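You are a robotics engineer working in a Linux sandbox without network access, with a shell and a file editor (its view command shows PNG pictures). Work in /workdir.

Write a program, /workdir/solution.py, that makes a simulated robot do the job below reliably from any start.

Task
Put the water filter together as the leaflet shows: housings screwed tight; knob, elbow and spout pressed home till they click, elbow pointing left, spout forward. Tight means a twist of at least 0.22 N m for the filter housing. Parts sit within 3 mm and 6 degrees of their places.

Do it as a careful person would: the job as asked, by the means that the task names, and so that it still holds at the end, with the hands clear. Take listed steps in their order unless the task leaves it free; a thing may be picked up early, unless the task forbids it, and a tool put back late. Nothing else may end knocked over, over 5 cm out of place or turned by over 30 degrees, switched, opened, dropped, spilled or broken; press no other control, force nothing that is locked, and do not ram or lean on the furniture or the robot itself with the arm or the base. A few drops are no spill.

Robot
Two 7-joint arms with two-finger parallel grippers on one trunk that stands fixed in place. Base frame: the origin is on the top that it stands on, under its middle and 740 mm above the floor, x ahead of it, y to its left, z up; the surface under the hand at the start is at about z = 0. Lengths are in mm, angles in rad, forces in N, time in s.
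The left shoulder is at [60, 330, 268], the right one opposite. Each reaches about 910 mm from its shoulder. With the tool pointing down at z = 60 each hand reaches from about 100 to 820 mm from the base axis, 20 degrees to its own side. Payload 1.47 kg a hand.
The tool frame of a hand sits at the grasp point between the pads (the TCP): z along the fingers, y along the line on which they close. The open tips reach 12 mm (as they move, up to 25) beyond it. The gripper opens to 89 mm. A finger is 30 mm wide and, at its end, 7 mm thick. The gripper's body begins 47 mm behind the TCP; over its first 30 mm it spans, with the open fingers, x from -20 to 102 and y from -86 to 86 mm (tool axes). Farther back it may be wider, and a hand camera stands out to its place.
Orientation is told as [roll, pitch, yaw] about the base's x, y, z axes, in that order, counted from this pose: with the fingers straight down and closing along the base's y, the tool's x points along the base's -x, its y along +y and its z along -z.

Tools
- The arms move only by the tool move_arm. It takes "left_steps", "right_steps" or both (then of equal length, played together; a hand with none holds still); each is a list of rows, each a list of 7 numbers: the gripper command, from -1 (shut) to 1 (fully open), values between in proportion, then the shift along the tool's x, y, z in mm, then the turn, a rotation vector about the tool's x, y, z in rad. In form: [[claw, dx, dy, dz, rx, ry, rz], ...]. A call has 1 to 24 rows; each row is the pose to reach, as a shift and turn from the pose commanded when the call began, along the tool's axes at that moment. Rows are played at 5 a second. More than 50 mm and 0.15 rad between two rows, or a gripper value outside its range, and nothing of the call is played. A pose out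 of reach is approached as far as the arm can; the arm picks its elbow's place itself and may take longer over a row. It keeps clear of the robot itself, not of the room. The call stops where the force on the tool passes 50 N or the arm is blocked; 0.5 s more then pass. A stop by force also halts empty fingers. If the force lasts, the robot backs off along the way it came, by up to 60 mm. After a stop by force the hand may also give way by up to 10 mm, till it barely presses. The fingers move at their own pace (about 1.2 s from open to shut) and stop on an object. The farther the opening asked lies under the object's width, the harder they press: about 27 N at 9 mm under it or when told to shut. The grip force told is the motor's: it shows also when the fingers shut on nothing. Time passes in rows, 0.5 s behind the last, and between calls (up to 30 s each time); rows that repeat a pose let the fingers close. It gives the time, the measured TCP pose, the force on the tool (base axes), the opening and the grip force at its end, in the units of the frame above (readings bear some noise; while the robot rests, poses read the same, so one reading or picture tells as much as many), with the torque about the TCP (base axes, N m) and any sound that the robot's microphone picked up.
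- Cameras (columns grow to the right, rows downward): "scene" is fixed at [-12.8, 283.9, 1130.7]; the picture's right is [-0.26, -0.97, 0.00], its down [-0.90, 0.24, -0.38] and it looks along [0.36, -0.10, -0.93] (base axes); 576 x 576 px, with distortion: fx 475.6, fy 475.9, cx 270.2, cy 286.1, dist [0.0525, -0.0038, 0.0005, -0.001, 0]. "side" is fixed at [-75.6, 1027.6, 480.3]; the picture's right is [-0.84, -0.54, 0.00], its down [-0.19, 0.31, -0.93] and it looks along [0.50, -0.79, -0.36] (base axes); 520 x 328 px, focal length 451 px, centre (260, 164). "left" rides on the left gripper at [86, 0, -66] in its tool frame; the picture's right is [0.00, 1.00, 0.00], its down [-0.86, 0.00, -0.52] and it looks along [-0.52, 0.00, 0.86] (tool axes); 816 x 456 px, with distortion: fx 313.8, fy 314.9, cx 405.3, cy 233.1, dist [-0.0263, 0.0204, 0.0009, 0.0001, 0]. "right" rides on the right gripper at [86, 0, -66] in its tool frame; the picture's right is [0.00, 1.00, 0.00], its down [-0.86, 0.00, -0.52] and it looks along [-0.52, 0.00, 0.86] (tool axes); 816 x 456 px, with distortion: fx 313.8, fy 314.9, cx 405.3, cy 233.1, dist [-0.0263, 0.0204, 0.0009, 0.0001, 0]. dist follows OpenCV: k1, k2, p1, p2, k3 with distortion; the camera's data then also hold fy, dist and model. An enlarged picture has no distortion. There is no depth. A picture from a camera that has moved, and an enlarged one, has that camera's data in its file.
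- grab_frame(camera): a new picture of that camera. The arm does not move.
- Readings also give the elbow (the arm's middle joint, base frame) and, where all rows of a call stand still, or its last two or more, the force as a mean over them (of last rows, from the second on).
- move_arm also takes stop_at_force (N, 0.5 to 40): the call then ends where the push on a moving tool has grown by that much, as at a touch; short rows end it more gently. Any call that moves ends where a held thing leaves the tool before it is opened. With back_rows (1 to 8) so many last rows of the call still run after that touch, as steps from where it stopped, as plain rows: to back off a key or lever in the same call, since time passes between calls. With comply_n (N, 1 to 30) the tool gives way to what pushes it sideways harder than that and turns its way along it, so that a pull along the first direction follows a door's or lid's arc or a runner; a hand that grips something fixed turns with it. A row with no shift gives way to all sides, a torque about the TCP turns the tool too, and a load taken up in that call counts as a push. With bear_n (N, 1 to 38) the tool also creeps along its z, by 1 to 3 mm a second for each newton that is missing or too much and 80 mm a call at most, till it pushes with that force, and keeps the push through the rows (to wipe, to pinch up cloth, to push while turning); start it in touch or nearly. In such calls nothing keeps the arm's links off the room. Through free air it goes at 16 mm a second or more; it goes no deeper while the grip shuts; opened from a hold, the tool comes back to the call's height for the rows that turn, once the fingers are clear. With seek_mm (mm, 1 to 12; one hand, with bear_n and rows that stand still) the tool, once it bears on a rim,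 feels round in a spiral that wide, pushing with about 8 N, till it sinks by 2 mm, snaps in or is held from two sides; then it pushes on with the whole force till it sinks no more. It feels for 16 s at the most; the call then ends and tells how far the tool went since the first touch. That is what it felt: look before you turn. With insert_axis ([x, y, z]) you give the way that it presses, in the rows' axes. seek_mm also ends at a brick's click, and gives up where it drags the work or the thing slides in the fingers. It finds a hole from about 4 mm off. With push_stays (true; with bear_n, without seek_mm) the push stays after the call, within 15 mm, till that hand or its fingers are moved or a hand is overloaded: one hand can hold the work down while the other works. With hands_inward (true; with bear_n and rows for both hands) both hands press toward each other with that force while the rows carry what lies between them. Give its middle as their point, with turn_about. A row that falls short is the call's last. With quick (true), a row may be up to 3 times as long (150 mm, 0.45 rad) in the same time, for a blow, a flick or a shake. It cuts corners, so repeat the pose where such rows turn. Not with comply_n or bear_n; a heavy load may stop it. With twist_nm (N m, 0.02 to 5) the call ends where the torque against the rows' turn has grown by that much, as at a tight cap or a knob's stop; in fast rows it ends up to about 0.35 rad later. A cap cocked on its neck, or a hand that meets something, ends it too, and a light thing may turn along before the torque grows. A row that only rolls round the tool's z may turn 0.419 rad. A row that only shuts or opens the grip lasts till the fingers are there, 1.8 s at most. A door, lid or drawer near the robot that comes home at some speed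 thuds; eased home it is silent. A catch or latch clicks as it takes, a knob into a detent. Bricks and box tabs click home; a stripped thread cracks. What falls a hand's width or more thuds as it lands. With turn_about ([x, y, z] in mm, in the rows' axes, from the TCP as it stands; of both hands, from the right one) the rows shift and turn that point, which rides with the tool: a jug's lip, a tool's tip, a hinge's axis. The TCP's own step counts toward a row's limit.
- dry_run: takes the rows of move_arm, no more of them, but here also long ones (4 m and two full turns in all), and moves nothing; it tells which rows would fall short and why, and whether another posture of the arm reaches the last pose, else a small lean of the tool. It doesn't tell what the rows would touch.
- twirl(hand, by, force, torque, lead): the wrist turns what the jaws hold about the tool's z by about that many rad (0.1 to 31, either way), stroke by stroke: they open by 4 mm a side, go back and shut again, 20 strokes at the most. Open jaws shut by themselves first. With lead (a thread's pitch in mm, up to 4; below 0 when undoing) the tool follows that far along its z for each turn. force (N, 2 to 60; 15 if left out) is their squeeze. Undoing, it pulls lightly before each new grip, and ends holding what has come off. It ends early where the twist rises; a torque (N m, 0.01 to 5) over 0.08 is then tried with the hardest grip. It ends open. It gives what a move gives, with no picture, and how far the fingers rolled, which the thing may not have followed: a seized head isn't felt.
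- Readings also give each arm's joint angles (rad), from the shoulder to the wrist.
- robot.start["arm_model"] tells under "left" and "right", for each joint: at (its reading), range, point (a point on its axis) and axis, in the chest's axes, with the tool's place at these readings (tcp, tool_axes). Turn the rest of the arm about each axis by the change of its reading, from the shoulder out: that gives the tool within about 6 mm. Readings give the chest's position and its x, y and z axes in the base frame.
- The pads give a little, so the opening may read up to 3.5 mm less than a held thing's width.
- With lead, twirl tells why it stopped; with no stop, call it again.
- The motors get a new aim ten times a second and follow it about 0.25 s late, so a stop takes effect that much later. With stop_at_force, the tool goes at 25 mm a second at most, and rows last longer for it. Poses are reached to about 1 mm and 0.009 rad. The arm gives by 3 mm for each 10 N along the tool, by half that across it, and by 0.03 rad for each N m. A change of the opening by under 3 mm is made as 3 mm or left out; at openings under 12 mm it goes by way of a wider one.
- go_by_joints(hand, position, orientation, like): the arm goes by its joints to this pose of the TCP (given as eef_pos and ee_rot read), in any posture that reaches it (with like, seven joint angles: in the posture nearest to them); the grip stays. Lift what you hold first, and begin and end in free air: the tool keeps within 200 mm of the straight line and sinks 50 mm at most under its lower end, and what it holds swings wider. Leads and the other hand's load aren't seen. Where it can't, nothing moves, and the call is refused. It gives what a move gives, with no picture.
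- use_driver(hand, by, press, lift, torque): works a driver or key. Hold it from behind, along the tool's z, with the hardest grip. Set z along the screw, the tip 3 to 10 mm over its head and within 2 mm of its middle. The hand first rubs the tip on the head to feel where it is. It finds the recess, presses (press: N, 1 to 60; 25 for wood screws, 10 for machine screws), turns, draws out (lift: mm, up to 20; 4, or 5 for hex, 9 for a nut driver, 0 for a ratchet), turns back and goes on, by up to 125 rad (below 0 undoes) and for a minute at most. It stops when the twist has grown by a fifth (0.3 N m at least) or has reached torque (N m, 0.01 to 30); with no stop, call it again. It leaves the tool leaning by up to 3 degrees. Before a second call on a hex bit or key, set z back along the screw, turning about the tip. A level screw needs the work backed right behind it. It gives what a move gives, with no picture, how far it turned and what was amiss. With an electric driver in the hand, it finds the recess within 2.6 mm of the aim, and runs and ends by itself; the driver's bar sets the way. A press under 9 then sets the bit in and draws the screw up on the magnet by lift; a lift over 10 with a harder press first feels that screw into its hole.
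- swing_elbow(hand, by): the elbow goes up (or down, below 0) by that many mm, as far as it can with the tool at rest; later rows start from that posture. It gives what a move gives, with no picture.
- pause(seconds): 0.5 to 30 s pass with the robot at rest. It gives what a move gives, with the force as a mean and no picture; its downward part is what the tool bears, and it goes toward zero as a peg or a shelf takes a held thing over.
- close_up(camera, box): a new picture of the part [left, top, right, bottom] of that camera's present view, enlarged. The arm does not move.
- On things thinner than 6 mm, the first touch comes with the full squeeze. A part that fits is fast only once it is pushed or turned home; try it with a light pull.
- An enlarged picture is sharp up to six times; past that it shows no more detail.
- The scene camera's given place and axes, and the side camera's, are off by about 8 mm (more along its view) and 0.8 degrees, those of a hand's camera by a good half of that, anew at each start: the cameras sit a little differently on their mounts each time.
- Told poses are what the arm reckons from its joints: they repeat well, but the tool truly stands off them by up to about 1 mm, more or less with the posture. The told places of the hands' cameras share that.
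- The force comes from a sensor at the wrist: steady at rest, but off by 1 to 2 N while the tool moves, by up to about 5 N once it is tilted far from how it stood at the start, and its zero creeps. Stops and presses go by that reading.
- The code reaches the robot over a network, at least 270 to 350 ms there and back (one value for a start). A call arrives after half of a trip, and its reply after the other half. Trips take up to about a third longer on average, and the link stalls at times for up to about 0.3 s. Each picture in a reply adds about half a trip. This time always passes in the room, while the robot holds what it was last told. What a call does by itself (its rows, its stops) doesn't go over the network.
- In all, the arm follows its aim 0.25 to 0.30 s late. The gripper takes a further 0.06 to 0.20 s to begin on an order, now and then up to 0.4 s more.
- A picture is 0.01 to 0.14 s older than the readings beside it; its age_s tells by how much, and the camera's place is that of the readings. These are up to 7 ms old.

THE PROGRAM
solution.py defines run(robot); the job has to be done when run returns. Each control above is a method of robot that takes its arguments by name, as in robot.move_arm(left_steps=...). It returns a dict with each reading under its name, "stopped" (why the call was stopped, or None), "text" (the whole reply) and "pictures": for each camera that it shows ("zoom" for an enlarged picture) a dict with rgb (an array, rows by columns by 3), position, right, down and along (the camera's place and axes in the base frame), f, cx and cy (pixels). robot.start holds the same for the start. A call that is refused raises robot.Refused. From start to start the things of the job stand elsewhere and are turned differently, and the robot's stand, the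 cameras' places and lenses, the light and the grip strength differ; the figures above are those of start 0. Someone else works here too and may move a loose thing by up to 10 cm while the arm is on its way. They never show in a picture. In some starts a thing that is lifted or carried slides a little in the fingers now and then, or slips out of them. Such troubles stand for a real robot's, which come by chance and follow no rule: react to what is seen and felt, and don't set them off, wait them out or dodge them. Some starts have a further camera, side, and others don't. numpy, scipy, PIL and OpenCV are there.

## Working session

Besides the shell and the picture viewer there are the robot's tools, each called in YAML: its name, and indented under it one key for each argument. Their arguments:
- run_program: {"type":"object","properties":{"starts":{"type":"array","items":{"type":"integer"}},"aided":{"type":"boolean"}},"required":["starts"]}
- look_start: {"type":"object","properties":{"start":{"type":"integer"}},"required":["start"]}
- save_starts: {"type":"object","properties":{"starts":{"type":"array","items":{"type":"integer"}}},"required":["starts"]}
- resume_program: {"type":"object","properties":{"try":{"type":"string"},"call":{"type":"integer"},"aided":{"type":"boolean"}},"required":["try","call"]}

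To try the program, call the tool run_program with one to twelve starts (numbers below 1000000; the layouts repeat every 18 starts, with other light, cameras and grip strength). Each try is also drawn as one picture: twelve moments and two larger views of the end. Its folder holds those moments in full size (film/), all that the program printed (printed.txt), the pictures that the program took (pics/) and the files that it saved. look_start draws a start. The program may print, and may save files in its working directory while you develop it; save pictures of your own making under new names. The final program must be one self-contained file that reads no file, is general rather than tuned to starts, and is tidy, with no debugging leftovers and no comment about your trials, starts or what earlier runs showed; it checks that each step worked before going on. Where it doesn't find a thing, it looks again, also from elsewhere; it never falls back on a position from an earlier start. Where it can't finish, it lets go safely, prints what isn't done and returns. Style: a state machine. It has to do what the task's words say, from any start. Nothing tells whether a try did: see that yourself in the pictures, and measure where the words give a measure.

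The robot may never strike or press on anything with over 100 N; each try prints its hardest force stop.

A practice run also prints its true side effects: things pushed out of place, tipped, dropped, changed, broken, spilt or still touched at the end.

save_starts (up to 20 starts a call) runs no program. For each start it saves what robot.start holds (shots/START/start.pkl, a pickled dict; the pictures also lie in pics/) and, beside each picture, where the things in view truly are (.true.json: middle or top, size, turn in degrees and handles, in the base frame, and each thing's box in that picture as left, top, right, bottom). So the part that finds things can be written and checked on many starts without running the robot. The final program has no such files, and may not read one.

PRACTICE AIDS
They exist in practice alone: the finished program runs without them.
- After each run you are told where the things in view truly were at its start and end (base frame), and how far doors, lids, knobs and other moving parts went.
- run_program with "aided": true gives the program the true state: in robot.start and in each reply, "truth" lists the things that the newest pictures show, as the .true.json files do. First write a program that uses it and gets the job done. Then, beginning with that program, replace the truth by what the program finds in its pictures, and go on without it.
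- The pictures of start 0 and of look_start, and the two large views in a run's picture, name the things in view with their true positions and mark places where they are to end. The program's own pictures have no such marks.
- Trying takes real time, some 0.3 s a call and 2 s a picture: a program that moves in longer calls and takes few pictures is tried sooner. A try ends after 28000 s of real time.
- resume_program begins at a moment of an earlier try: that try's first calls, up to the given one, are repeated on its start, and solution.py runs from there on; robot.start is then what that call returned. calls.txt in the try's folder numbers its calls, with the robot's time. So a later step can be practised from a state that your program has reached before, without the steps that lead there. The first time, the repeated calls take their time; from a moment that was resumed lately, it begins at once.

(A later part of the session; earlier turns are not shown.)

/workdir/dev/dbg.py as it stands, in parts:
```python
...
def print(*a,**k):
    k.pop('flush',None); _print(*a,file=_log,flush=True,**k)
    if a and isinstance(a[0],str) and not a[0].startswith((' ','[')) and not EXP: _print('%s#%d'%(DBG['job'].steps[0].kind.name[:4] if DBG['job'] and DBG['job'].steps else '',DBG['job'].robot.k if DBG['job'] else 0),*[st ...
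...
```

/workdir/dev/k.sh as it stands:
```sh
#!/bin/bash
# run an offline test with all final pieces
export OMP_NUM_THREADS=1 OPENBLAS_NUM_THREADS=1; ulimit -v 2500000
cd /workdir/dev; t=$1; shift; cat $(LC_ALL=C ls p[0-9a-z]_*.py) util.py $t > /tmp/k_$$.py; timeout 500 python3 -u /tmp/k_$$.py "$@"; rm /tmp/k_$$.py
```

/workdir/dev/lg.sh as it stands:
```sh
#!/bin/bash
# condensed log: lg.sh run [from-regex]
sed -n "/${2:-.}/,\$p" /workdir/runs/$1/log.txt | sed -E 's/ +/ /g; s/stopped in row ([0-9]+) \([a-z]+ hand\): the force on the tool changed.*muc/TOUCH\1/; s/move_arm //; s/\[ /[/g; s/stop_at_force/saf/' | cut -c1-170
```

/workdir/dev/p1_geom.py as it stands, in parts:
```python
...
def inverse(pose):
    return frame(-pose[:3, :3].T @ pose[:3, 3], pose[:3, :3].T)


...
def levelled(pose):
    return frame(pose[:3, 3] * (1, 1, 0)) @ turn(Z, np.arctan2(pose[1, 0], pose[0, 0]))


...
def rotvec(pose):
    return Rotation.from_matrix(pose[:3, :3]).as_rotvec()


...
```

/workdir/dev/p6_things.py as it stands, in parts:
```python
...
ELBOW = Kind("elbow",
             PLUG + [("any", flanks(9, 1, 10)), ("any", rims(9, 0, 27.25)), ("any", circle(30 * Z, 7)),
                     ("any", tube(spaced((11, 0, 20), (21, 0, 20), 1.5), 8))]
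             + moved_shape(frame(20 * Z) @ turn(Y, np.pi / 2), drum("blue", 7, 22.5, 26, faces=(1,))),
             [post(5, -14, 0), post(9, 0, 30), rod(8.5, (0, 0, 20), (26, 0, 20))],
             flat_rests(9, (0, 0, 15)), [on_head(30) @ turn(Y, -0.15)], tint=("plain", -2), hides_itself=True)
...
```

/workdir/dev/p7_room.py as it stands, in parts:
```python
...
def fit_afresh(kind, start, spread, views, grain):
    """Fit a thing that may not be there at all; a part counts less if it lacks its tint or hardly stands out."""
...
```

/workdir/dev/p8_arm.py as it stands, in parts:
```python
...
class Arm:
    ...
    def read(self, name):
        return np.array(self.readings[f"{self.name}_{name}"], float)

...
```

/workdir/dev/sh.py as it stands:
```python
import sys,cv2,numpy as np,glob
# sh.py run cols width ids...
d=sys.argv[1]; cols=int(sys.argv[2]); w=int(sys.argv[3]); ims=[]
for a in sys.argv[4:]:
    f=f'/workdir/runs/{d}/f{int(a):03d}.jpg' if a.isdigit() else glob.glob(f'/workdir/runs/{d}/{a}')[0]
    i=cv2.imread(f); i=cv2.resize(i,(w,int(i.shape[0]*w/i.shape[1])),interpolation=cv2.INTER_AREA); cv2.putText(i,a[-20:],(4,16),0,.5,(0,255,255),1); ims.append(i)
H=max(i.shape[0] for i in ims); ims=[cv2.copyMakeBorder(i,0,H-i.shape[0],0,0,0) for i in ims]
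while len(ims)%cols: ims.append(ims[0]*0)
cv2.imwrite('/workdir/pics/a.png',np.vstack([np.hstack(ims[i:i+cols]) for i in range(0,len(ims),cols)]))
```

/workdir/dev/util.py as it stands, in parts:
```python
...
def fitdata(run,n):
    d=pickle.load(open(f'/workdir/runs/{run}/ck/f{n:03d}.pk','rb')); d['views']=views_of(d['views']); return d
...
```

```bash
cd /workdir/dev; for s in 728 730 735; do echo == $s; ./lg.sh 039_start$s | cut -c1-190 | grep -B6 -A22 "not where it was" | grep -v "found \(tray\|wall\|leaf\)" | grep -i "chose\|fit \|not where\|housing\|knob" | head -16; done; echo == 736; ./lg.sh 039_start736 | cut -c1-220 | grep -B16 -A30 "does not go in"
```

```text
== 728
[525 t925 cpu97] INSPECT right housing
[525 t925 cpu97] CHOOSE right housing
 chose right housing [243.1 -288.1 4.1] [0. -0.1 -165. ] grip cost 3.0 rise 64.0
[525 t925 cpu100] APPROACH right housing
 fit 84 find_again m0.56 n87 moved [0.3 0.1 -0.4] [0.3 -0.4 -0. ] -> [243.5 -288. 56.2] [-0.1 0.4 -165. ]
 fit 85 find_again m0.02 n7 moved [-0.2 3.4 -0. ] [-0.3 -0. -0. ] -> [243.2 -284.6 56.4] [0.2 0.3 -165. ]
approach: the housing is not where it was
[532 t936 cpu100] RECOVER right housing
[533 t938 cpu100] SURVEY right housing
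 found housing [239.4 -374.4 4. ] [0.2 -0.2 0. ] True 
[542 t951 cpu104] MAKE_ROOM right housing
[542 t951 cpu104] INSPECT right housing
[542 t951 cpu104] CHOOSE right housing
 chose right housing [239.4 -374.4 4. ] [0.3 -0.2 -15. ] grip cost 3.0 rise 64.0
[542 t951 cpu107] APPROACH right housing
 fit 86 find_again m0.53 n44 moved [0. 0.3 -1.2] [-0. 0.1 0. ] -> [239.2 -374.4 55.3] [0.2 -0. -15. ]
== 730
 closely 60 housing True [114. -494.1 31.7] [1.1 89.8 -16.4] -> [114.2 -492.7 32. ] [179.5 89.5 162. ] 
[359 t626 cpu91] CHOOSE right housing
 chose right housing [353.6 -533.5 4.1] [-0.1 -0.5 30. ] grip cost 3.0 rise 64.0
[359 t626 cpu96] APPROACH right housing
 fit 61 find_again m0.54 n48 moved [-0.3 0.4 -1.2] [-0.4 0.7 -0. ] -> [352.8 -533.3 55.4] [-0.1 0.3 30. ]
 fit 62 find_again m0.00 n0 moved [-0. 0. 0.] [-0. -0. 0.] -> [352.8 -533.3 56.7] [-0.1 0.3 30. ]
approach: the housing is not where it was
[366 t641 cpu96] RECOVER right housing
[367 t643 cpu96] SURVEY right housing
 found housing [252.8 -525.5 4.3] [-0. -0.1 -0. ] True 
 found housing [308.8 -559.5 4.3] [0. -0.1 -0. ] True 
 found housing [113.3 -492.1 32. ] [179.4 89.8 161.3] False 
[376 t662 cpu102] MAKE_ROOM right housing
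[376 t662 cpu102] INSPECT right housing
 closely 63 housing True [113.3 -492.1 32. ] [179.4 89.8 161.3] -> [114.9 -492.8 32.1] [0.3 89.5 -17.4] 
[385 t682 cpu105] CHOOSE right housing
== 735
 closely 1 knob True [101. -610.3 -0. ] [-0.1 0.1 0. ] -> [101.2 -609.6 0.7] [-0.3 -0.8 0. ] 
[85 t170 cpu52] CHOOSE right knob
 chose right knob [101.2 -609.6 0.7] [-0.5 0.7 120. ] grip cost 3.0 rise 26.0
[85 t170 cpu54] APPROACH right knob
 fit 2 find_again m0.80 n75 moved [0.4 0.1 -0.1] [0. -0.1 0. ] -> [101.4 -609.5 9.6] [-0.6 0.7 120. ]
 fit 3 find_again m0.01 n4 moved [0.5 0.8 0.4] [0. -0. 0.] -> [101.9 -608.7 9.9] [-0.6 0.7 120. ]
approach: the knob is not where it was
[92 t183 cpu55] RECOVER right knob
[94 t187 cpu55] SURVEY right knob
 found housing [236.2 -657.7 32. ] [-179.9 89.6 -119.6] False 
 found housing [356.2 -501. 4.2] [-0.1 -0.1 0. ] True 
 found housing [455.4 -505.3 4.1] [0.2 -0.3 0. ] False 
 found knob [161.1 -661.3 -0. ] [-0. -0.1 0. ] False 
[104 t205 cpu59] MAKE_ROOM right knob
[104 t205 cpu63] INSPECT right knob
 closely 4 knob True [161.1 -661.3 -0. ] [-0. -0.1 0. ] -> [161.1 -661. 0.6] [-0.3 -0. -0. ] 
== 736
 #520 {'saf': 6} at [270.3 -291. 41.6] op 69.9 F[-0.3 0.2 -0.5] T[-0.02, -0.02, 0.01] 
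 #521 {} at [270.2 -291.1 42.1] op 55.5 F[-0.2 0.6 0.2] T[-0.08, 0.0, 0.01] 
[523 t952 cpu99] CARRY left housing
 to base [392. -66.4 36.1] [-0. -0. 156.4]
[525 t958 cpu100] ALIGN left housing
 fit 86 find_again m0.66 n63 moved [-4. -1.9 -0. ] [-0.1 -0. 0.3] -> [470.9 -44.8 -0. ] [0.1 0. -173.3]
 fit 87 fit_held m0.70 n81 moved [1.5 -0.8 -2.4] [-1.2 -0.2 -0. ] -> [393.3 -66.9 268.9] [1. 0.6 156.4]
 #530 {'saf': 6} at [378.6 -63.9 232.7] op 55.5 F[0.2 0.4 -0.5] T[0.01, 0.14, -0.02] 
 fit 88 find_again m0.33 n49 moved [0. 0.2 -0.1] [-0. -0. 0.1] -> [470.9 -44.6 -0.1] [0. -0. -173.2]
 fit 89 fit_held m0.74 n82 moved [-0.4 0.3 0.4] [0.7 0.6 0. ] -> [388.1 -68.1 229.8] [-0.3 -0.7 156.7]
 #535 {'saf': 6} at [378. -65.1 224.4] op 55.5 F[0.3 0.2 -0.1] T[-0.01, 0.15, -0.04] 
[535 t970 cpu100] SCREW left housing
 #536 {'saf': 5} at [378.5 -64.8 219.6] op 55.5 F[0.1 0.1 1.5] T[0.0, 0.1, -0.04] TOUCH4h 
 fit 90 fit_held m0.72 n80 moved [0. -0. -0.] [0. -0.1 -0. ] -> [388.1 -69.1 216.4] [0.1 -0. 156.7]
 #539 {'bear_n': 9, 'seek_mm': 4} at [378.5 -64.3 219. ] op 55.5 F[0.3 0.1 7.4] T[0.03, -0.11, -0.05] 
 #542 {'saf': 7} at [378.9 -63.1 219.1] op 55.5 F[0.3 -0.3 2.7] T[0.0, 0.05, -0.01] TOUCH3h 
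screw: the housing does not go in
[542 t994 cpu100] RECOVER left housing
[543 t995 cpu100] CARRY left housing
 to base [388.1 -68.5 36.5] [0. 0. 141.8]
[544 t997 cpu101] ALIGN left housing
 fit 91 find_again m0.40 n32 moved [5.5 0.2 0.2] [0. -0.1 -0.5] -> [476.4 -44.4 0.2] [-0. 0.1 -173.7]
 fit 92 fit_held m0.68 n76 moved [-0.1 0.1 0.2] [0.2 0.1 0. ] -> [388. -68.3 272.5] [-0.2 0. 141.9]
 #549 {'saf': 6} at [379.4 -61.8 231.5] op 55.5 F[0.5 0.4 -0.2] T[0.01, 0.14, -0.09] 
 fit 93 find_again m0.75 n101 moved [4.1 -0.3 1.4] [-0.1 0.1 -0.2] -> [475. -44.9 1.4] [0.1 -0.1 -173.4]
 fit 94 fit_held m0.66 n74 moved [-0.1 0.1 0. ] [0.2 0.1 0. ] -> [387.8 -68.5 229.1] [0.2 -0.3 141.5]
 #554 {'saf': 6} at [383.9 -62. 224.6] op 55.5 F[0.2 0.1 -0.4] T[-0.01, 0.1, -0.04] 
[554 t1009 cpu101] SCREW left housing
 #555 {'saf': 5} at [383.9 -62.2 148.5] op 55.5 F[0.4 0. 0. ] T[0.04, 0.16, -0.04] 
 #556 {'saf': 5} at [384. -61.4 135.8] op 55.5 F[0.1 0.1 -0.2] T[0.01, 0.13, -0.03] 
 #557 {'saf': 3} at [384. -60.3 130.3] op 55.5 F[0. 0.5 1.5] T[0.13, 0.44, -0.02] TOUCH6h 
[559 t1022 cpu101] CHOOSE left housing
 chose right housing [391.8 -67. 42.5] [-0.2 -0.3 -128.4] grip cost 0.0 rise 42.0
[563 t1031 cpu102] APPROACH right housing
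 fit 95 find_again m0.50 n78 moved [-0.1 -0.3 -0.3] [0.3 -0.6 -0. ] -> [392. -67.3 94.6] [0.1 0.4 -128.4]
 fit 96 find_again m0.65 n97 moved [-0.1 0.2 0.3] [0. 0.2 0. ] -> [391.9 -67.1 95. ] [-0. 0.3 -128.4]
[571 t1044 cpu102] GRIP right housing
 #573 {'saf': 6} at [391.8 -67.7 138.6] op 70.5 F[-0.4 0.5 -0.7] T[-0.06, -0.06, -0.02] 
 #574 {} at [391.7 -67.6 138.9] op 55.5 F[-0.4 0.3 -0.5] T[-0.03, -0.04, -0.02] 
[574 t1051 cpu102] SCREW right housing
 #575 {'saf': 3} at [391.7 -67.6 138.9] op 55.5 F[-0.4 0.3 -0.2] T[-0.02, -0.04, -0.02] TOUCH2 
 #579 {'bear_n': 4, 'twist_nm': 0.1} at [392.5 -67.2 138.7] op 55.5 F[-1.1 -2. 3.7] T[-0.29, -0.2, 0.02] 
 #583 {'bear_n': 4, 'twist_nm': 0.1} at [392.5 -67.4 135.8] op 55.2 F[-1.6 -2.9 4.1] T[-0.05, -0.06, 0.01] 
 #587 {'bear_n': 4, 'twist_nm': 0.1} at [392.2 -67.1 134.8] op 56.1 F[-0.7 -3.6 3.4] T[-0.03, -0.05, 0.02] 
 #591 {'bear_n': 4, 'twist_nm': 0.1} at [392.5 -67.2 134.2] op 55.2 F[-1.6 -2.7 3.7] T[-0.26, -0.19, 0.01] 
 #595 {'bear_n': 4, 'twist_nm': 0.1} at [392.4 -67.2 133.4] op 56.1 F[-1.9 -2.6 3.6] T[-0.04, -0.07, 0.01] 
 #599 {'bear_n': 4, 'twist_nm': 0.1} at [392.6 -67.2 132.9] op 54.9 F[-1.6 -3.2 4. ] T[-0.02, -0.06, 0.01] 
```

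```bash
cd /workdir/dev; ./lg.sh 039_start726 | cut -c1-200 | grep -A70 "INSPECT .* elbow" | head -75; ./lg.sh 039_start726 | grep "found base\|DRAG" 
```

```text
[688 t1234 cpu125] INSPECT right elbow
[688 t1234 cpu125] CHOOSE right elbow
 chose right elbow [356.1 -589. 19.7] [0.4 -0.1 -97.1] grip cost 0.0 rise 30.0
[688 t1234 cpu126] APPROACH right elbow
 fit 94 find_again m0.34 n39 moved [-0.3 1.2 0.1] [0.1 -0.1 -1.6] -> [354.7 -596.5 27.8] [0.5 -0.1 -98.8]
 fit 95 find_again m0.44 n41 moved [-0.2 -0.1 -0.2] [-0.2 -0.2 0.1] -> [354.5 -596.6 27.6] [0.8 -0.2 -98.7]
[695 t1245 cpu126] GRIP right elbow
 #697 {'saf': 6} at [355.9 -587.3 55.9] op 32.0 F[-0.3 0.3 0.7] T[-0.04, -0.06, 0.0] 
 #698 {} at [354.5 -586.7 55.1] op 18.0 F[-3. 1. 0.5] T[-0.05, 0.03, -0.01] 
[700 t1253 cpu126] CARRY right elbow
 to base [665.1 -276.1 48.1] [0.2 0.1 6.2]
[703 t1264 cpu129] ALIGN right elbow
 fit 96 find_again m0.70 n56 moved [0.3 -0.7 0.2] [0.1 -0. 0.1] -> [517.7 -278.6 0.2] [-0.1 0. -173.7]
 fit 97 fit_held m0.39 n38 moved [1.7 0.1 2.3] [-0.2 -0.7 0.4] -> [666.8 -275.8 138.9] [0. -0.8 6.7]
 fit 98 fit_held m0.45 n39 moved [3.3 0.6 1.1] [-0.9 3.5 1.8] -> [668.5 -275.3 137.7] [-0.1 3.5 8.1]
 fit 99 fit_held m0.42 n40 moved [3.1 0.1 5.5] [0.9 -7.6 -1. ] -> [668.2 -275.8 128.1] [0.4 -7.8 5.3]
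 #708 {'saf': 6} at [663.9 -277.6 109.7] op 18.0 F[-0.2 0.6 0.4] T[-0.09, -0.04, 0.0] tip [-0.3 -0.8 12.7]
 fit 100 find_again m0.61 n30 moved [0. -0.3 0.4] [-0. 0.1 0.1] -> [517.8 -278.9 0.4] [0. -0.1 -173.7]
 fit 101 fit_held m0.00 n0 moved [0. 0. 0.] [0. 0. 0.] -> [665.3 -277.3 94.9] [0.2 0.3 6.2]
 fit 102 fit_held m0.00 n0 moved [0. 0. 0.] [0. 0. 0.] -> [665.3 -277.3 94.9] [0.2 0.3 6.2]
 fit 103 fit_held m0.00 n0 moved [0. 0. 0.] [0. 0. 0.] -> [665.3 -277.3 80.9] [0.2 0.3 6.2]
 #713 {'saf': 6} at [664. -276.4 100.2] op 18.0 F[-0.1 0.1 0.6] T[-0.01, -0.02, 0.0] tip [0.3 -0.2 3.5]
[713 t1276 cpu130] PRESS right elbow
 #714 {'saf': 5} at [663.6 -276.2 97.5] op 18.0 F[0.7 0.1 0. ] T[-0.01, 0.09, -0.01] tip [-0.1 0.1 0.8]
 #715 {'saf': 5} at [663.3 -276.4 85.9] op 18.0 F[0.2 0.3 0.2] T[-0.06, 0.01, 0.0] tip [-0.4 -0.1 -10.8]
[715 t1280 cpu130] RELEASE right elbow
[718 t1284 cpu130] VERIFY right elbow
 fit 104 find_again m0.75 n60 moved [0. -0.4 0.3] [0. 0. 0.] -> [517.8 -279. 0.3] [-0. -0. -173.7]
[720 t1286 cpu130] INSPECT right elbow
 closely 105 elbow True [665.4 -276.7 48.3] [0. 0. 6.3] -> [664.8 -276.6 49.4] [-2. -1.4 6.8] 
[730 t1307 cpu132] CHOOSE right elbow
 chose right elbow [664.8 -276.6 49.4] [0. 0. 6.8] grip cost 0 rise 12.0
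[730 t1307 cpu134] APPROACH right elbow
 fit 106 find_again m0.52 n48 moved [-0.8 0.7 -0. ] [-0.2 0. 0. ] -> [672.7 -274.9 57.3] [-0.2 0. 6.8]
[736 t1324 cpu135] TAMP right elbow
 #739 {'saf': 32} at [664.7 -276. 102.7] op 0.0 F[-1.3 -0.2 2.4] T[-0.06, 0.02, 0.0] stopped in row 24 (right hand): the force on the tool changed by as mu ['snap']
[740 t1333 cpu135] RELEASE right elbow
[743 t1337 cpu135] VERIFY right elbow
 fit 107 find_again m0.60 n78 moved [-0.2 -0.1 0.5] [-0.2 0.1 0.1] -> [517.6 -279.1 0.5] [0.2 -0.1 -173.6]
 fit 108 on_verify m0.50 n39 moved [-0.3 -0. -0.3] [-1.2 -0. 0.4] -> [673.7 -275.5 55.9] [-1.4 0.2 6.8]
[747 t1340 cpu135] INSPECT right spout
[747 t1340 cpu135] CHOOSE right spout
 chose right spout [455.3 -595.2 19.6] [0.5 1.7 -93.1] grip cost 0.0 rise 66.0
[747 t1340 cpu136] APPROACH right spout
 fit 109 find_again m0.73 n104 moved [0.1 0.5 -0.4] [0.4 0.4 -0. ] -> [453.3 -624.8 86.2] [0.1 2.1 -93.2]
 fit 110 find_again m0.76 n107 moved [-0.2 -0.7 -0.1] [0.4 0.1 0.2] -> [453.1 -625.5 86.1] [-0. 2.4 -92.9]
[756 t1357 cpu136] GRIP right spout
 #758 {'saf': 6} at [454.8 -598.8 137.3] op 24.0 F[0.2 0.4 0.3] T[-0.06, 0.01, 0.0] 
 #759 {} at [454.9 -599. 137.6] op 10.0 F[0.3 0.5 0.4] T[-0.07, 0.03, 0.0] 
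[761 t1367 cpu136] CARRY right spout
 to base [373.2 -309.3 48.8] [0.1 0.2 96.4]
[763 t1374 cpu137] ALIGN right spout
 fit 111 find_again m0.60 n248 moved [0.5 0.7 0.4] [-0. -0. -0.3] -> [518.1 -278.5 0.4] [0. 0. -173.9]
 fit 112 fit_held m0.65 n73 moved [-0.2 0.5 -0. ] [0.1 -0.2 0.2] -> [373. -308.3 223. ] [-0.1 0.2 96.8]
 fit 113 fit_held m0.76 n148 moved [-0.1 -0. 0. ] [0. 0. -0.] -> [372.8 -308.4 223. ] [-0.1 0.1 96.8]
[769 t1379 cpu137] TAP right spout
 #770 {'saf': 6} at [367.8 -303.5 197.9] op 10.0 F[-0.2 0.3 -0.5] T[-0.06, -0.04, 0.0] tip [6.4 5.2 17.7]
 #771 {'saf': 3} at [367.8 -303.7 179.5] op 10.0 F[-0.2 0.2 0.7] T[-0.04, 0.02, -0.01] stopped in row 15 (right hand): the force on the tool changed by as mu tip [6. 5.3 
 fit 114 fit_held m0.69 n135 moved [-0.1 -0. 0. ] [-0.2 -0. 0. ] -> [347.6 -310.2 172.1] [-0. 0.3 96.3]
 fit 115 sight_socket m0.50 n31 moved [-0.4 -0.2 -0. ] [0. -0. 0.] -> [373. -308.2 0.3] [0. 0. -173.9]
 #777 {'saf': 3} at [373.4 -308.5 171.5] op 10.0 F[-0.2 -0.2 -0.5] T[0.02, -0.04, 0.0] tip [0.3 0.2 -8. ]
 fit 116 fit_held m0.58 n71 moved [0.4 -0.4 -0. ] [-1.1 -0.1 -0.8] -> [373.5 -308.4 159.5] [-0.1 1.1 95.4]
 fit 117 fit_held m0.80 n155 moved [-0.3 -0. 0. ] [1.3 0.1 -0. ] -> [373.3 -308.5 159.5] [-0. -0.3 95.4]
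[781 t1397 cpu137] PRESS right spout
 #782 {'saf': 7} at [373.5 -308.6 167.7] op 10.0 F[0.1 0.3 0. ] T[-0.07, 0.01, 0.0] tip [0.2 -0.3 -11.8]
 #783 {'saf': 17} at [373.2 -308.7 164.4] op 10.0 F[-3.4 0.7 -0.8] T[0.0, -0.2, 0.01] stopped in row 10 (right hand): the force on the tool changed by as mu ['snap'] tip 
[784 t1403 cpu137] RELEASE right spout
[787 t1408 cpu137] VERIFY right spout
 fit 118 find_again m0.62 n259 moved [0.6 -0.4 0.3] [0. 0.1 0. ] -> [518.2 -279. 0.3] [-0. -0.1 -173.9]
 fit 119 on_verify m0.55 n83 moved [-0.2 0.3 -0. ] [-0.3 -0. -0.7] -> [370.5 -280.2 116.3] [0.1 0.3 95.5]
[791 t1411 cpu138] PARK right 
 rss 273
 found base [554.1 -278.4 -1.5] [0. 0.1 -172.7] True 
[98 t197 cpu71] DRAG right knob
```

```bash
cd /workdir/dev; python3 sh.py 039_start726 2 950 105 106 108 95; sed -n 88,150p p6_things.py
```

```text
KNOB = Kind("knob",
            [*itertools.product(("blue", "any"), (ridges([(12.6, 0), (12.5, 15.5), (9.2, 18)]), flanks(12.55, 1, 14.5))),
             ("any", circle(0 * Z, 3.7, -1))],
            [post(12.5, 0, 18)], [frame(), on_side(12.5, 18), on_head(18)], tint=("blue", 0.8), is_round=True)
SEAL = Kind("seal", [("red", rims(29, 0.25, 2.75)), ("red", rims(23.5, 0, 3.75, side=-1))],
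            [post(29, 0, 5)], [frame(4 * Z)], [frame(27.5 * Z) @ turn(Y, 1.25)], is_round=True)
CARTRIDGES = {name: cartridge(f"{name} cartridge", colour) for name, colour in PORT_COLOURS.items()}
HOUSING = Kind("housing",
               drum("blue", 28.2, 0.7, 17.5, faces=(-1,)) + drum("blue", 28.2, 98, 102, faces=(1,))
               + [("any", flanks(27.8, 22, 95))],
               [post(28, 0, 105)], [frame(), on_side(28, 105), on_head(105)], is_round=True)


def cap_evidence(pose, views):
    """From 1, if a housing's cap is where this pose has it, to -1, if it is at the other end.

    At the cap the end face is blue and the wall just beside it clear; at the mouth it is the other way round.
    """
    outward, votes = round_about(10)[0], []
    for view, (end, facing) in itertools.product(views, ((105, 1), (0, -1))):
        for points, normals, sign in ((end * Z + 12 * outward, facing * Z, facing),
                                      ((end - 12 * facing) * Z + 28 * outward, outward, -facing)):
            points = apply(pose, points)
            seen = view.shows(points) & (np.sum(normals @ pose[:3, :3].T * unit(view.eye - points), 1) > 0.25)
            votes += [*sign * np.clip(view.sample("blue", view.project(points)[None])[0] - 1.1, -1, 1)[seen]]
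    return sum(votes) / (len(votes) + 8)


PLUG = [("any", flanks(5, -12, -2))]
ELBOW = Kind("elbow",
             PLUG + [("any", flanks(9, 1, 10)), ("any", rims(9, 0, 27.25)), ("any", circle(30 * Z, 7)),
                     ("any", tube(spaced((11, 0, 20), (21, 0, 20), 1.5), 8))]
             + moved_shape(frame(20 * Z) @ turn(Y, np.pi / 2), drum("blue", 7, 22.5, 26, faces=(1,))),
             [post(5, -14, 0), post(9, 0, 30), rod(8.5, (0, 0, 20), (26, 0, 20))],
             flat_rests(9, (0, 0, 15)), [on_head(30) @ turn(Y, -0.15)], tint=("plain", -2), hides_itself=True)

BEND = np.linspace(np.pi, 0, 25)
SPOUT_PIPE = np.r_[spaced(38 * Z, 111 * Z, 4), np.c_[30 + 30 * np.cos(BEND), 0 * BEND, 115 + 30 * np.sin(BEND)],
                   spaced((60, 0, 111), (60, 0, 102), 4)]
SPOUT_FOOT = [("any", flanks(8.95, 1, 29)), ("any", ridges([(8.95, 0), (8.95, 30), (5.5, 36)]))]
SPOUT = Kind("spout", PLUG + SPOUT_FOOT + [("any", tube(SPOUT_PIPE, 5))],
             [post(5, -14, 0), post(9, 0, 31), post(5, 31, 116), post(5, 100, 116, x=60)]
             + [rod(5, start, end) for start, end in zip(SPOUT_PIPE[19:43:6], SPOUT_PIPE[25:44:6])],
             flat_rests(8.5, (20, 0, 80)), [turn(Y, 0.8) @ frame(14 * Z)], tint=("plain", -2), hides_itself=True)
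SPOUT_CLOSE_UP = self_hidden(
    SPOUT_FOOT + [edge for angle in (0, 0.1, 0.2) for edge in moved_shape(
        turn(Z, angle), [SPOUT_FOOT[1], ("any", circle(36 * Z, 5.5)), ("any", circle(36 * Z, 4.95))])], SPOUT.solids)

SOCKET = [("any", rims(11, 32, 47.6)), ("any", circle(47.6 * Z, 5.15))]
PLATE = block((-165, -63, 0), (165, 63, 32), is_floor=True)
BASE = Kind(
    "base",
    [("plain", side) for side in oblong(31 * Z, 164.2, 62.2, 6, step=8, seen_from=-1)]
    + [(PORT_COLOURS[name], side) for name, (x, _) in PORTS.items()
       for side in oblong(np.array([x, -25.3, 32]), 24.6, 5.2, 2, step=2)]
    + [edge for port in PORTS.values() for edge in moved_shape(
        frame((*port, 0)), [("any", circle(46 * Z, 21.1)), ("any", flanks(6, 48, 59))])]
    + [edge for socket in (INLET, OUTLET) for edge in moved_shape(frame((*socket, 0)), SOCKET)]
    + moved_shape(frame((*STEM, 0)), [("any", rims(8, 32, 35))]),
    [PLATE, post(8, 32, 46, *STEM), post(11, 32, 48, *INLET), post(11, 32, 48, *OUTLET)]
    + [replace(post(22.5, 32, 46, *port), is_floor=True) for port in PORTS.values()]
    + [post(6, 46, 62, *port) for port in PORTS.values()],
```

View /workdir/pics/a.png

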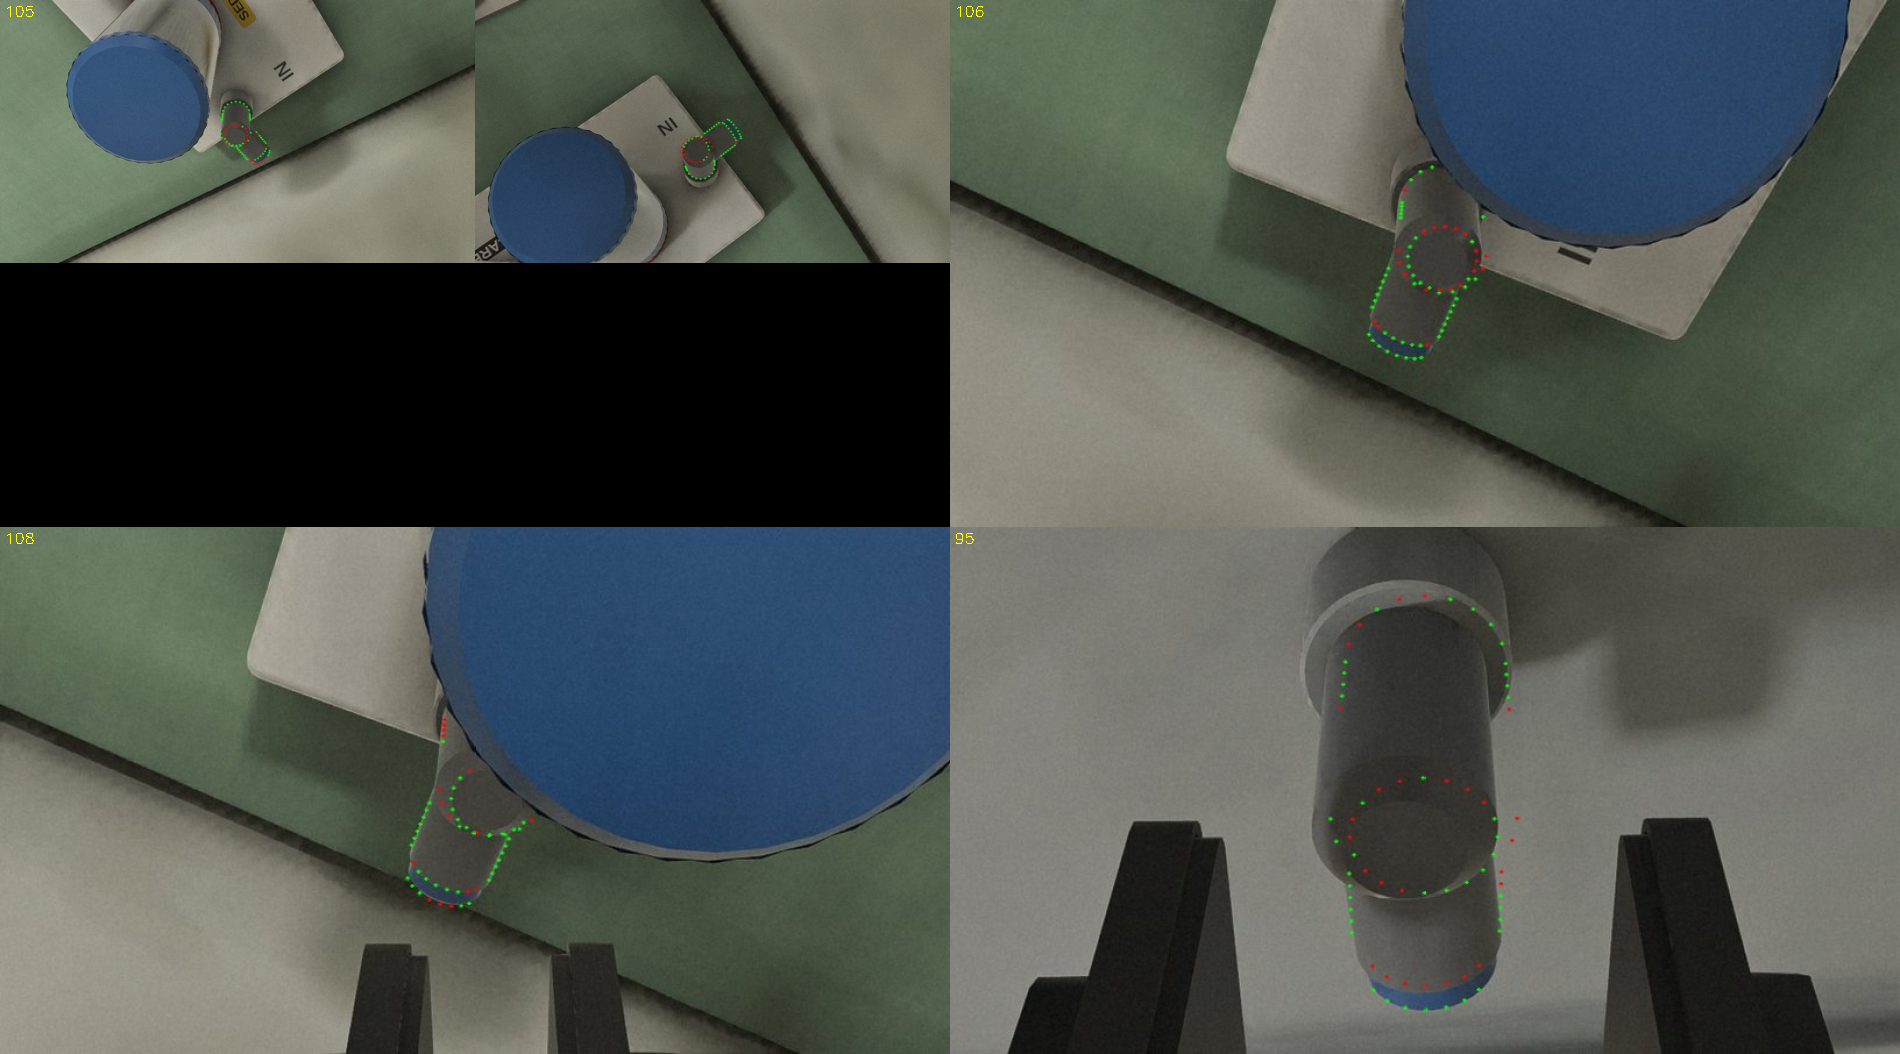

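```bash
cd /workdir/dev; tail -5 ../runs/039_start726/printed.txt; tail -3 ../runs/039_start726/calls.txt; ls ../runs/039_start726/film | head -20; cat util.py | head -60; grep -n "def fit(" -A48 p3_view.py
```

```text
791 1411.8 s close_up
792 1414.2 s go_by_joints
793 1416.3 s go_by_joints
00_0s.png
01_36s.png
02_86s.png
03_125s.png
04_230s.png
05_326s.png
06_505s.png
07_693s.png
08_860s.png
09_1009s.png
10_1243s.png
11_1416s.png
import pickle,glob,json,sys,os,time
np.set_printoptions(precision=2,suppress=True,linewidth=170)
CA_=Rotation.from_matrix(np.array([[0,1,0],[-.8562,0,-.5167],[-.5167,0,.8562]]).T).as_matrix()
def mount_(m): return frame([86.5,0,-66.8],CA_)@frame(m[:3],Rotation.from_rotvec(m[3:]).as_matrix())
MR=np.array([-0.71,-0.6,-6.1,-5.8e-3,-.85e-3,2.44e-3]); ML=np.array([-4.4,3.7,3.0,4.6e-3,-6e-3,-.7e-3])
def oldview(f,m):
    d=pickle.load(open(f,'rb')); v=View(d['pic'],frame(*d['pose'])@mount_(m)); v.d=d; return v
def overlay(v,items,scale=1):
    im=np.ascontiguousarray(cv2.resize(v.rgb,None,fx=scale,fy=scale)[:,:,::-1])
    for shape,pose in items:
        for e in edges_of(shape,pose,[v],np.eye(3)):
            off,con=e.nearest(1.)
            for p,o,c,s in zip(e.pixels,off,con,e.scale):
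                cv2.circle(im,tuple(int(x) for x in ((p+.5)*scale-.5)*16),16,(0,255,0) if c>.5 and abs(o)<max(1.1,.5*s) else (0,0,255),-1,cv2.LINE_AA,4)
    return im
def sheet(ims,cols,w,out='/workdir/pics/a.png'):
    ims=[cv2.resize(i,(w,int(i.shape[0]*w/i.shape[1])),interpolation=cv2.INTER_AREA) for i in ims]
    H=max(i.shape[0] for i in ims); ims=[cv2.copyMakeBorder(i,0,H-i.shape[0],0,0,0) for i in ims]
    while len(ims)%cols: ims.append(ims[0]*0)
    cv2.imwrite(out,np.vstack([np.hstack(ims[i:i+cols]) for i in range(0,len(ims),cols)]))
RUNS={int(f.split('start')[1].split('/')[0]):f for f in sorted(glob.glob('/workdir/runs/01[56]_start*/survey.pkl'))}
def truth(s):
    th={}
    for f in sorted(glob.glob(f'/workdir/shots/{s%18}/pics/*.true.json')):
        for t in json.load(open(f))['things']:
            if 'size' in t: th[(t['name'],tuple(t['centre']))]=t
    return list(th.values())
def mview(d,pose):
    v=View(dict(d),pose); v.d=d; return v
def residuals(shape,pose,views,reach=1.,names=None):
    for i,(c,f) in enumerate(shape):
        E=edges_of([(c,f)],pose,views,np.eye(3))
        if not E: print(i,c,'none'); continue
        o,k=(np.concatenate(x) for x in zip(*[(lambda r:(r[0]/e.scale,r[1]))(e.nearest(reach)) for e in E]))
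        g=k>.5
        print(i,c,len(o),'found %.2f'%g.mean(),'off %.2f +- %.2f'%(np.median(o[g]),1.48*np.median(abs(o[g]-np.median(o[g])))) if g.any() else '')
def survey(s):
    M=pickle.load(open('/workdir/dev/mounts.pkl','rb')); V=[]
    for d in pickle.load(open(RUNS[s],'rb')):
        if d['zoom']: continue
        v=mview(d,d['pose']@M[s,d['hand']]); v.covers=[Solids(moved(d['pose'],finger_solids(d['opening'])))]; V.append(v)
    return V
def view9(f,h='right'):
    M=pickle.load(open('/workdir/dev/mounts.pkl','rb')); d=pickle.load(open(f,'rb')); v=View(d['pic'],frame(*d['pose'])@M[9,h]); v.d=d; v.tool=frame(*d['pose'])
    v.covers=[Solids(moved(v.tool,finger_solids(d.get('opening') or 89)))]; return v
def pp(r): return '%s rot %s sup %.2f n %d'%(r.pose[:3,3],np.degrees(Rotation.from_matrix(r.pose[:3,:3]).as_euler('xyz')),r.support,r.count)
def tune(make,par,jobs,steps=(1.,.5,.25),sig=.2):
    def score(p,refit=True):
        sh=make(*p); s=0
        for j in jobs:
            r=fit(sh,j[1],j[2],[j[0]],grain=.35)
            E=edges_of(sh,r.pose,[j[0]],np.eye(3)); o,k=(np.concatenate(x) for x in zip(*[(lambda r:(r[0]/e.scale,r[1]))(e.nearest(1.)) for e in E]))
            s+=np.mean(np.clip(k,0,1)*np.exp(-(o/sig)**2))
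        return s/len(jobs)
    par=list(par); best=score(par)
    for st in steps:
        for i in range(len(par)):
            for sg in (1,-1):
                while True:
                    q=list(par); q[i]+=sg*st; s=score(q)
170:def fit(shape, start, spread, views, axes=np.eye(3), grain=0.3, is_thin=False):
171-    """Fit a pose that may lie off start by spread (three shifts, three turns, along axes).
172-
173-    grain is how closely, in mm, the views can be expected to agree with the shape. The search goes from coarse
174-    to fine, unless the shape is made of thin lines.
175-    """
176-    spread, total = np.maximum(spread, 1e-5), np.zeros(6)
177-
178-    def pose():
179-        axes_now = Rotation.from_rotvec(axes @ total[3:]).as_matrix() @ start[:3, :3]
180-        return frame(start[:3, 3] + axes @ total[:3], axes_now)
181-
182-    span = spread.astype(float)
183-    for _ in range(4):
184-        edges = edges_of(shape, pose(), views, axes)
185-        if not edges:
186-            return Fit(start)
187-        sweep = np.concatenate([np.abs(np.einsum("pi,pij->pj", e.normal, e.flow)) / e.scale[:, None]
188-                                for e in edges]).mean(0) * span
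189-        slack = grain if is_thin else max(0.25 * np.linalg.norm(sweep), grain)
190-        steps = TRIAL_STEPS * span
191-        votes = sum(e.votes(steps, slack) for e in edges)
192-        total += steps[np.argmax(votes * (1 - 0.03 * np.sum(((total + steps) / spread) ** 2, 1)))]
193-        span *= 0.45
194-        if slack <= 1.5 * grain:
195-            break
196-
197-    for reach in np.maximum(np.array([2.5, 1.6, 1.0, 0.0, 0.0]) * slack, 3 * grain):
198-        edges = edges_of(shape, pose(), views, axes)
199-        if not edges:
200-            return Fit(start)
201-        offset, contrast = (np.concatenate(column) for column in zip(*(e.nearest(reach) for e in edges)))
202-        slope = np.concatenate([np.einsum("pi,pij->pj", e.normal, e.flow) for e in edges])
203-        noise = np.maximum(np.concatenate([e.scale for e in edges]) * reach / 3, 0.7)
204-        step = np.zeros(6)
205-        for _ in range(4):
206-            miss = (offset - slope @ step) / noise
207-            weight = np.clip(2 * contrast - 0.5, 0, 1) / (noise * (1 + miss ** 2)) ** 2
208-            stiffness = slope.T @ (weight[:, None] * slope) / 4 + np.diag(4 / spread ** 2)
209-            step = np.linalg.solve(stiffness, slope.T @ (weight * offset) / 4 - 4 * total / spread ** 2)
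210-        total += step
211-    found = (np.abs(miss) < 1.5) & (contrast > 0.5)
212-    return Fit(pose(), found.mean(), int(found.sum()), len(found))
213-
214-
215-def standing_out(shape, found, views, grain):
216-    """How much more of a fitted shape the views show than of its like a little beside it.
217-
218-    That is next to nothing where a speckled surface or a long edge only mimics the shape.
```

```bash
cd /workdir/dev; grep -n "def fitdata" -A14 util.py; grep -n "def ck(" -A10 util.py; grep -n "def views_of" -A8 util.py; grep -n "closely" -B3 -A12 dbg.py | head -70; for r in ../runs/039_start*; do echo $r $(grep "closely .* elbow" $r/log.txt | tail -1 | cut -c1-150) $(grep "to base" $r/log.txt | tail -1); done
```

```text
78:def fitdata(run,n):
79-    d=pickle.load(open(f'/workdir/runs/{run}/ck/f{n:03d}.pk','rb')); d['views']=views_of(d['views']); return d
80-from scipy.optimize import least_squares
81-def fits(run):
82-    st=None;out=[]
83-    for l in open(f'/workdir/runs/{run}/log.txt'):
84-        if l.startswith('['): w=l.split(); st=(w[3],w[4],w[5] if len(w)>5 else '',int(w[0][1:]))
85-        m=re.match(r'\s+fit (\d+) (\w+) m(\S+)',l)
86-        if m: out.append((int(m[1]),m[2],float(m[3]),*st))
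87-    return out
88-def tune2(make,par,jobs,steps=(1.,.5,.25),sig=.35,names=None):
89-    def one(sh,j):
90-        E=edges_of(sh,j[1],j[0],np.eye(3))
91-        if not E: return 0
92-        o,k=(np.concatenate(x) for x in zip(*[(lambda r:(r[0]/e.scale,r[1]))(e.nearest(1.)) for e in E]))
65:def ck(run,name):
66-    import io,zlib
67-    src=open('/workdir/dev/dbg.py').read(); exec(src[src.index('def _names'):src.index('import types')],globals())
68-    u=_U(io.BytesIO(zlib.decompress(open(glob.glob(f'/workdir/runs/{run}/ck/{name}*')[0],'rb').read()))); u.robot=Fake()
69-    return u.load()[0]
70-def views_of(f):
71-    V=[]
72-    for d in pickle.load(open(f,'rb')) if isinstance(f,str) else f:
73-        if 'jpg' in d: d['rgb']=cv2.imdecode(d['jpg'],1)
74-        v=View(d,d['pose'])
75-        for c in d['covers']: s=Solids.__new__(Solids); s.__dict__.update(c); v.covers.append(s)
70:def views_of(f):
71-    V=[]
72-    for d in pickle.load(open(f,'rb')) if isinstance(f,str) else f:
73-        if 'jpg' in d: d['rgb']=cv2.imdecode(d['jpg'],1)
74-        v=View(d,d['pose'])
75-        for c in d['covers']: s=Solids.__new__(Solids); s.__dict__.update(c); v.covers.append(s)
76-        V.append(v)
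77-    return V
78-def fitdata(run,n):
77-        if t in before: continue
78-        q=_near(t); print('     found %s %s %s %s'%(t.kind.name,_ps(t.pose),t.is_sure,q.replace('true','T')))
79-Room.survey=_s
80:_fc=Room.find_closely
81-def _f(self,part,views,step):
82-    DBG['n']+=1; n=DBG['n']; pickle.dump(dict(views=[_vd(v) for v in views],start=part.pose,kind=part.kind.name),open('ck/f%03d.pk'%n,'wb'))
83-    r=_fc(self,part,views,step); t=self.things[-1] if r else part
84:    print('     closely',n,part.kind.name,r,_ps(part.pose),'->',_ps(t.pose),_near(t))
85-    cv2.imwrite('f%03d.jpg'%n,np.hstack([_overlay(v.behind(self.covers(without=[t])),[(t.kind.shape,t.pose)])[:456] for v in views]))
86-    return r
87:Room.find_closely=_f
88-def _near(t):
89-    c=[(np.linalg.norm(t.middle-q['centre']),q) for q in DBG['truth'].values() if q['name'].endswith(t.kind.name)]
90-    if not c: return ''
91-    q=min(c,key=lambda x:x[0])[1]
92-    return 'true %s y%s t%s d%s'%(np.array(q['centre']),q.get('yaw'),q.get('tilt'),t.middle-q['centre'])
93-_fa=Job.find_again
94-def _f2(self,thing,*a,**k):
95-    try: _fa(self,thing,*a,**k)
96-    finally:
97-        if thing.kind in PARTS and DBG['truth']: print('       ',_near(thing))
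98-Job.find_again=_f2
99-class Spy:
../runs/039_start721 closely 105 elbow True [ 235.2 -331. 48.1] [ -0.1 -0.2 -155.6] -> [ 235.3 -330.6 48.5] [ 0.5 0.1 -158. ] to base [ 502.9 -210.8 47.8] [ -0. 0.1 -65.8]
../runs/039_start722 to base [ 541.9 -243.5 31.9] [ 0. 0.2 -143.1]
../runs/039_start724 closely 111 elbow True [532.5 47. 48.6] [ 0. -0.2 52.5] -> [531.5 46.7 48.7] [-0.3 -0.3 52.7] to base [ 353.9 -185.8 48.6] [ -0.1 -0. 142.5]
../runs/039_start725 closely 95 elbow True [ 355.7 -162.6 48.1] [ 0.1 -0.1 156.1] -> [ 356.1 -162.6 48.6] [ 1.4 -0.6 156.3] to base [ 624.4 -281.4 47.7] [ -0.1 -0. -113.9]
../runs/039_start726 closely 105 elbow True [ 665.4 -276.7 48.3] [0. 0. 6.3] -> [ 664.8 -276.6 49.4] [-2. -1.4 6.8] to base [ 373.2 -309.3 48.8] [ 0.1 0.2 96.4]
../runs/039_start728 closely 105 elbow True [ 629.6 -160.6 48. ] [ 0. 0. -20.8] -> [ 629.7 -160.6 48.1] [ 0.7 0.1 -21.6] to base [355. -58. 48.2] [-0.1 -0.1 69.4]
../runs/039_start729 closely 96 elbow True [644.6 23.5 47.9] [ 0. 0.2 18.6] -> [644.8 22.5 47.4] [-1.2 -0.3 18.9] to base [365.9 -70.5 48.7] [ 0.2 -0.1 108.6]
../runs/039_start730 closely 113 elbow True [ 210.1 -348.7 48.3] [ 0. -0. -142.] -> [ 211.5 -348.4 48.7] [ 1.4 2.4 -140.6] to base [ 441.8 -167.7 47.5] [ -0.1 0.1 -52. ]
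../runs/039_start732 closely 106 elbow True [338. -45.8 48.6] [ -0. -0.1 -153.4] -> [338.4 -46. 48.8] [ 2.1 0.2 -152.3] to base [601.1 85.2 48.1] [ -0.1 0. -63.5]
../runs/039_start735 closely 110 elbow True [ 662.2 -273.6 48.2] [ 0.1 0. 17. ] -> [ 662.2 -274. 48.7] [-0.5 -0.2 15.6] to base [ 381.3 -359.3 48.6] [ 0.1 0.1 106.9]
../runs/039_start736 closely 115 elbow True [623.4 -40.8 47.9] [0. 0.2 6.7] -> [621.8 -41.2 47.2] [-0.4 0. 7.9] to base [330.5 -74.1 48.2] [ 0.1 0. 96.5]
../runs/039_start737 closely 102 elbow True [653.4 4.9 48.2] [ 0. 0.1 14.9] -> [653.1 4.3 48.4] [ 0.2 -0.9 13. ] to base [369.1 -70.5 48.8] [ 0.2 -0.1 104.9]
```

```bash
cd /workdir/dev; cat > t80.py <<'E'
import re
for r in sorted(glob.glob('/workdir/runs/039_start*')):
    run=os.path.basename(r); L=open(r+'/log.txt').read()
    m=re.findall(r'closely (\d+) elbow',L)
    if not m: continue
    n=int(m[-1]); d=fitdata(run,n); seat=levelled(d['start'])
    V=d['views']
    def rel(f): return np.degrees(rotvec(inverse(seat)@f.pose)[2])
    a=fit_afresh(ELBOW,d['start'],(6,6,6,.1,.1,.15),V,.4)
    b=fit_afresh(ELBOW,seat,(2,2,4,.008,.008,.15),V,.3)
    c=[fit_afresh(ELBOW,levelled(a.pose),(2,2,1,.008,.008,.15),[v],.3) for v in V]
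    print(run,'free %.1f (%.2f) level %.1f (%.2f) each'%(rel(a),a.merit,rel(b),b.merit),' '.join('%.1f (%.2f n%d)'%(rel(x),x.merit,x.count) for x in c))
E
./k.sh t80.py
```

```text
039_start721 free -2.4 (0.65) level -0.2 (0.08) each -3.2 (0.10 n15) -2.1 (0.04 n9) -2.3 (0.04 n9)
039_start724 free -0.9 (0.66) level -0.8 (0.08) each -2.7 (0.05 n11) -1.0 (0.07 n12) -0.3 (0.09 n14)
039_start725 free 0.3 (0.69) level 1.9 (0.12) each 0.5 (0.04 n9) 2.4 (0.10 n15) -0.4 (0.04 n8)
039_start726 free 0.4 (0.68) level 2.4 (0.18) each 1.7 (0.10 n16) -1.2 (0.21 n26)
039_start728 free -0.7 (0.63) level -1.0 (0.10) each -1.0 (0.10 n14) -2.3 (0.04 n9) -1.9 (0.04 n8)
039_start729 free 0.4 (0.66) level -1.9 (0.09) each 1.1 (0.05 n10) -1.8 (0.03 n8)
039_start730 free 1.2 (0.58) level -0.7 (0.13) each 1.3 (0.10 n15) 0.4 (0.11 n17) 3.1 (0.10 n14)
039_start732 free 1.1 (0.71) level -1.8 (0.12) each 1.3 (0.10 n16) 2.4 (0.02 n5) 1.4 (0.13 n18)
039_start735 free -0.6 (0.65) level 0.5 (0.10) each -3.1 (0.03 n8) -1.1 (0.07 n13)
039_start736 free 1.1 (0.52) level 5.3 (0.12) each 3.0 (0.07 n19) 0.3 (0.08 n13) 0.5 (0.09 n13)
039_start737 free -2.2 (0.60) level 4.3 (0.09) each -2.1 (0.07 n12) -3.1 (0.00 n4) -1.5 (0.10 n14)
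```

```bash
cd /workdir/dev; grep -n "def levelled" -A8 p1_geom.py; sed -i 's/seat=levelled(d\[.start.\])/seat=d["start"]/; s/levelled(a.pose)/frame(a.pose[:3,3],levelled(a.pose)[:3,:3])/' t80.py; ./k.sh t80.py
```

```text
48:def levelled(pose):
49-    return frame(pose[:3, 3] * (1, 1, 0)) @ turn(Z, np.arctan2(pose[1, 0], pose[0, 0]))
50-
51-
52-def all_round(count):
53-    return np.arange(count) * 2 * np.pi / count
54-
55-
56-def unit(vectors):
039_start721 free -2.4 (0.65) level -2.8 (0.58) each -1.8 (0.53 n51) -1.3 (0.35 n39) -2.9 (0.60 n60)
039_start724 free -0.9 (0.66) level 0.2 (0.56) each -1.1 (0.50 n44) -0.0 (0.52 n49) -0.4 (0.52 n48)
039_start725 free 0.3 (0.69) level -0.7 (0.59) each -1.1 (0.44 n39) -0.6 (0.55 n50) -0.1 (0.54 n50)
039_start726 free 0.4 (0.68) level 0.6 (0.56) each 2.1 (0.50 n53) 2.2 (0.57 n58)
039_start728 free -0.7 (0.63) level -0.7 (0.55) each -1.4 (0.52 n47) -0.6 (0.45 n46) -0.7 (0.28 n28)
039_start729 free 0.4 (0.66) level -1.1 (0.57) each 0.6 (0.59 n59) -1.6 (0.45 n48)
039_start730 free 1.2 (0.58) level 1.3 (0.45) each 1.5 (0.51 n49) 0.4 (0.47 n50) 0.7 (0.54 n49)
039_start732 free 1.1 (0.71) level -0.7 (0.63) each 0.1 (0.41 n44) -1.0 (0.58 n52) 0.3 (0.57 n54)
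039_start735 free -0.6 (0.65) level -0.8 (0.54) each -2.5 (0.48 n50) -4.3 (0.47 n50)
039_start736 free 1.1 (0.52) level 4.4 (0.54) each 1.3 (0.39 n42) 0.8 (0.50 n52) 1.2 (0.42 n41)
039_start737 free -2.2 (0.60) level -0.5 (0.47) each 0.9 (0.57 n58) 0.2 (0.31 n40) -2.3 (0.48 n44)
```

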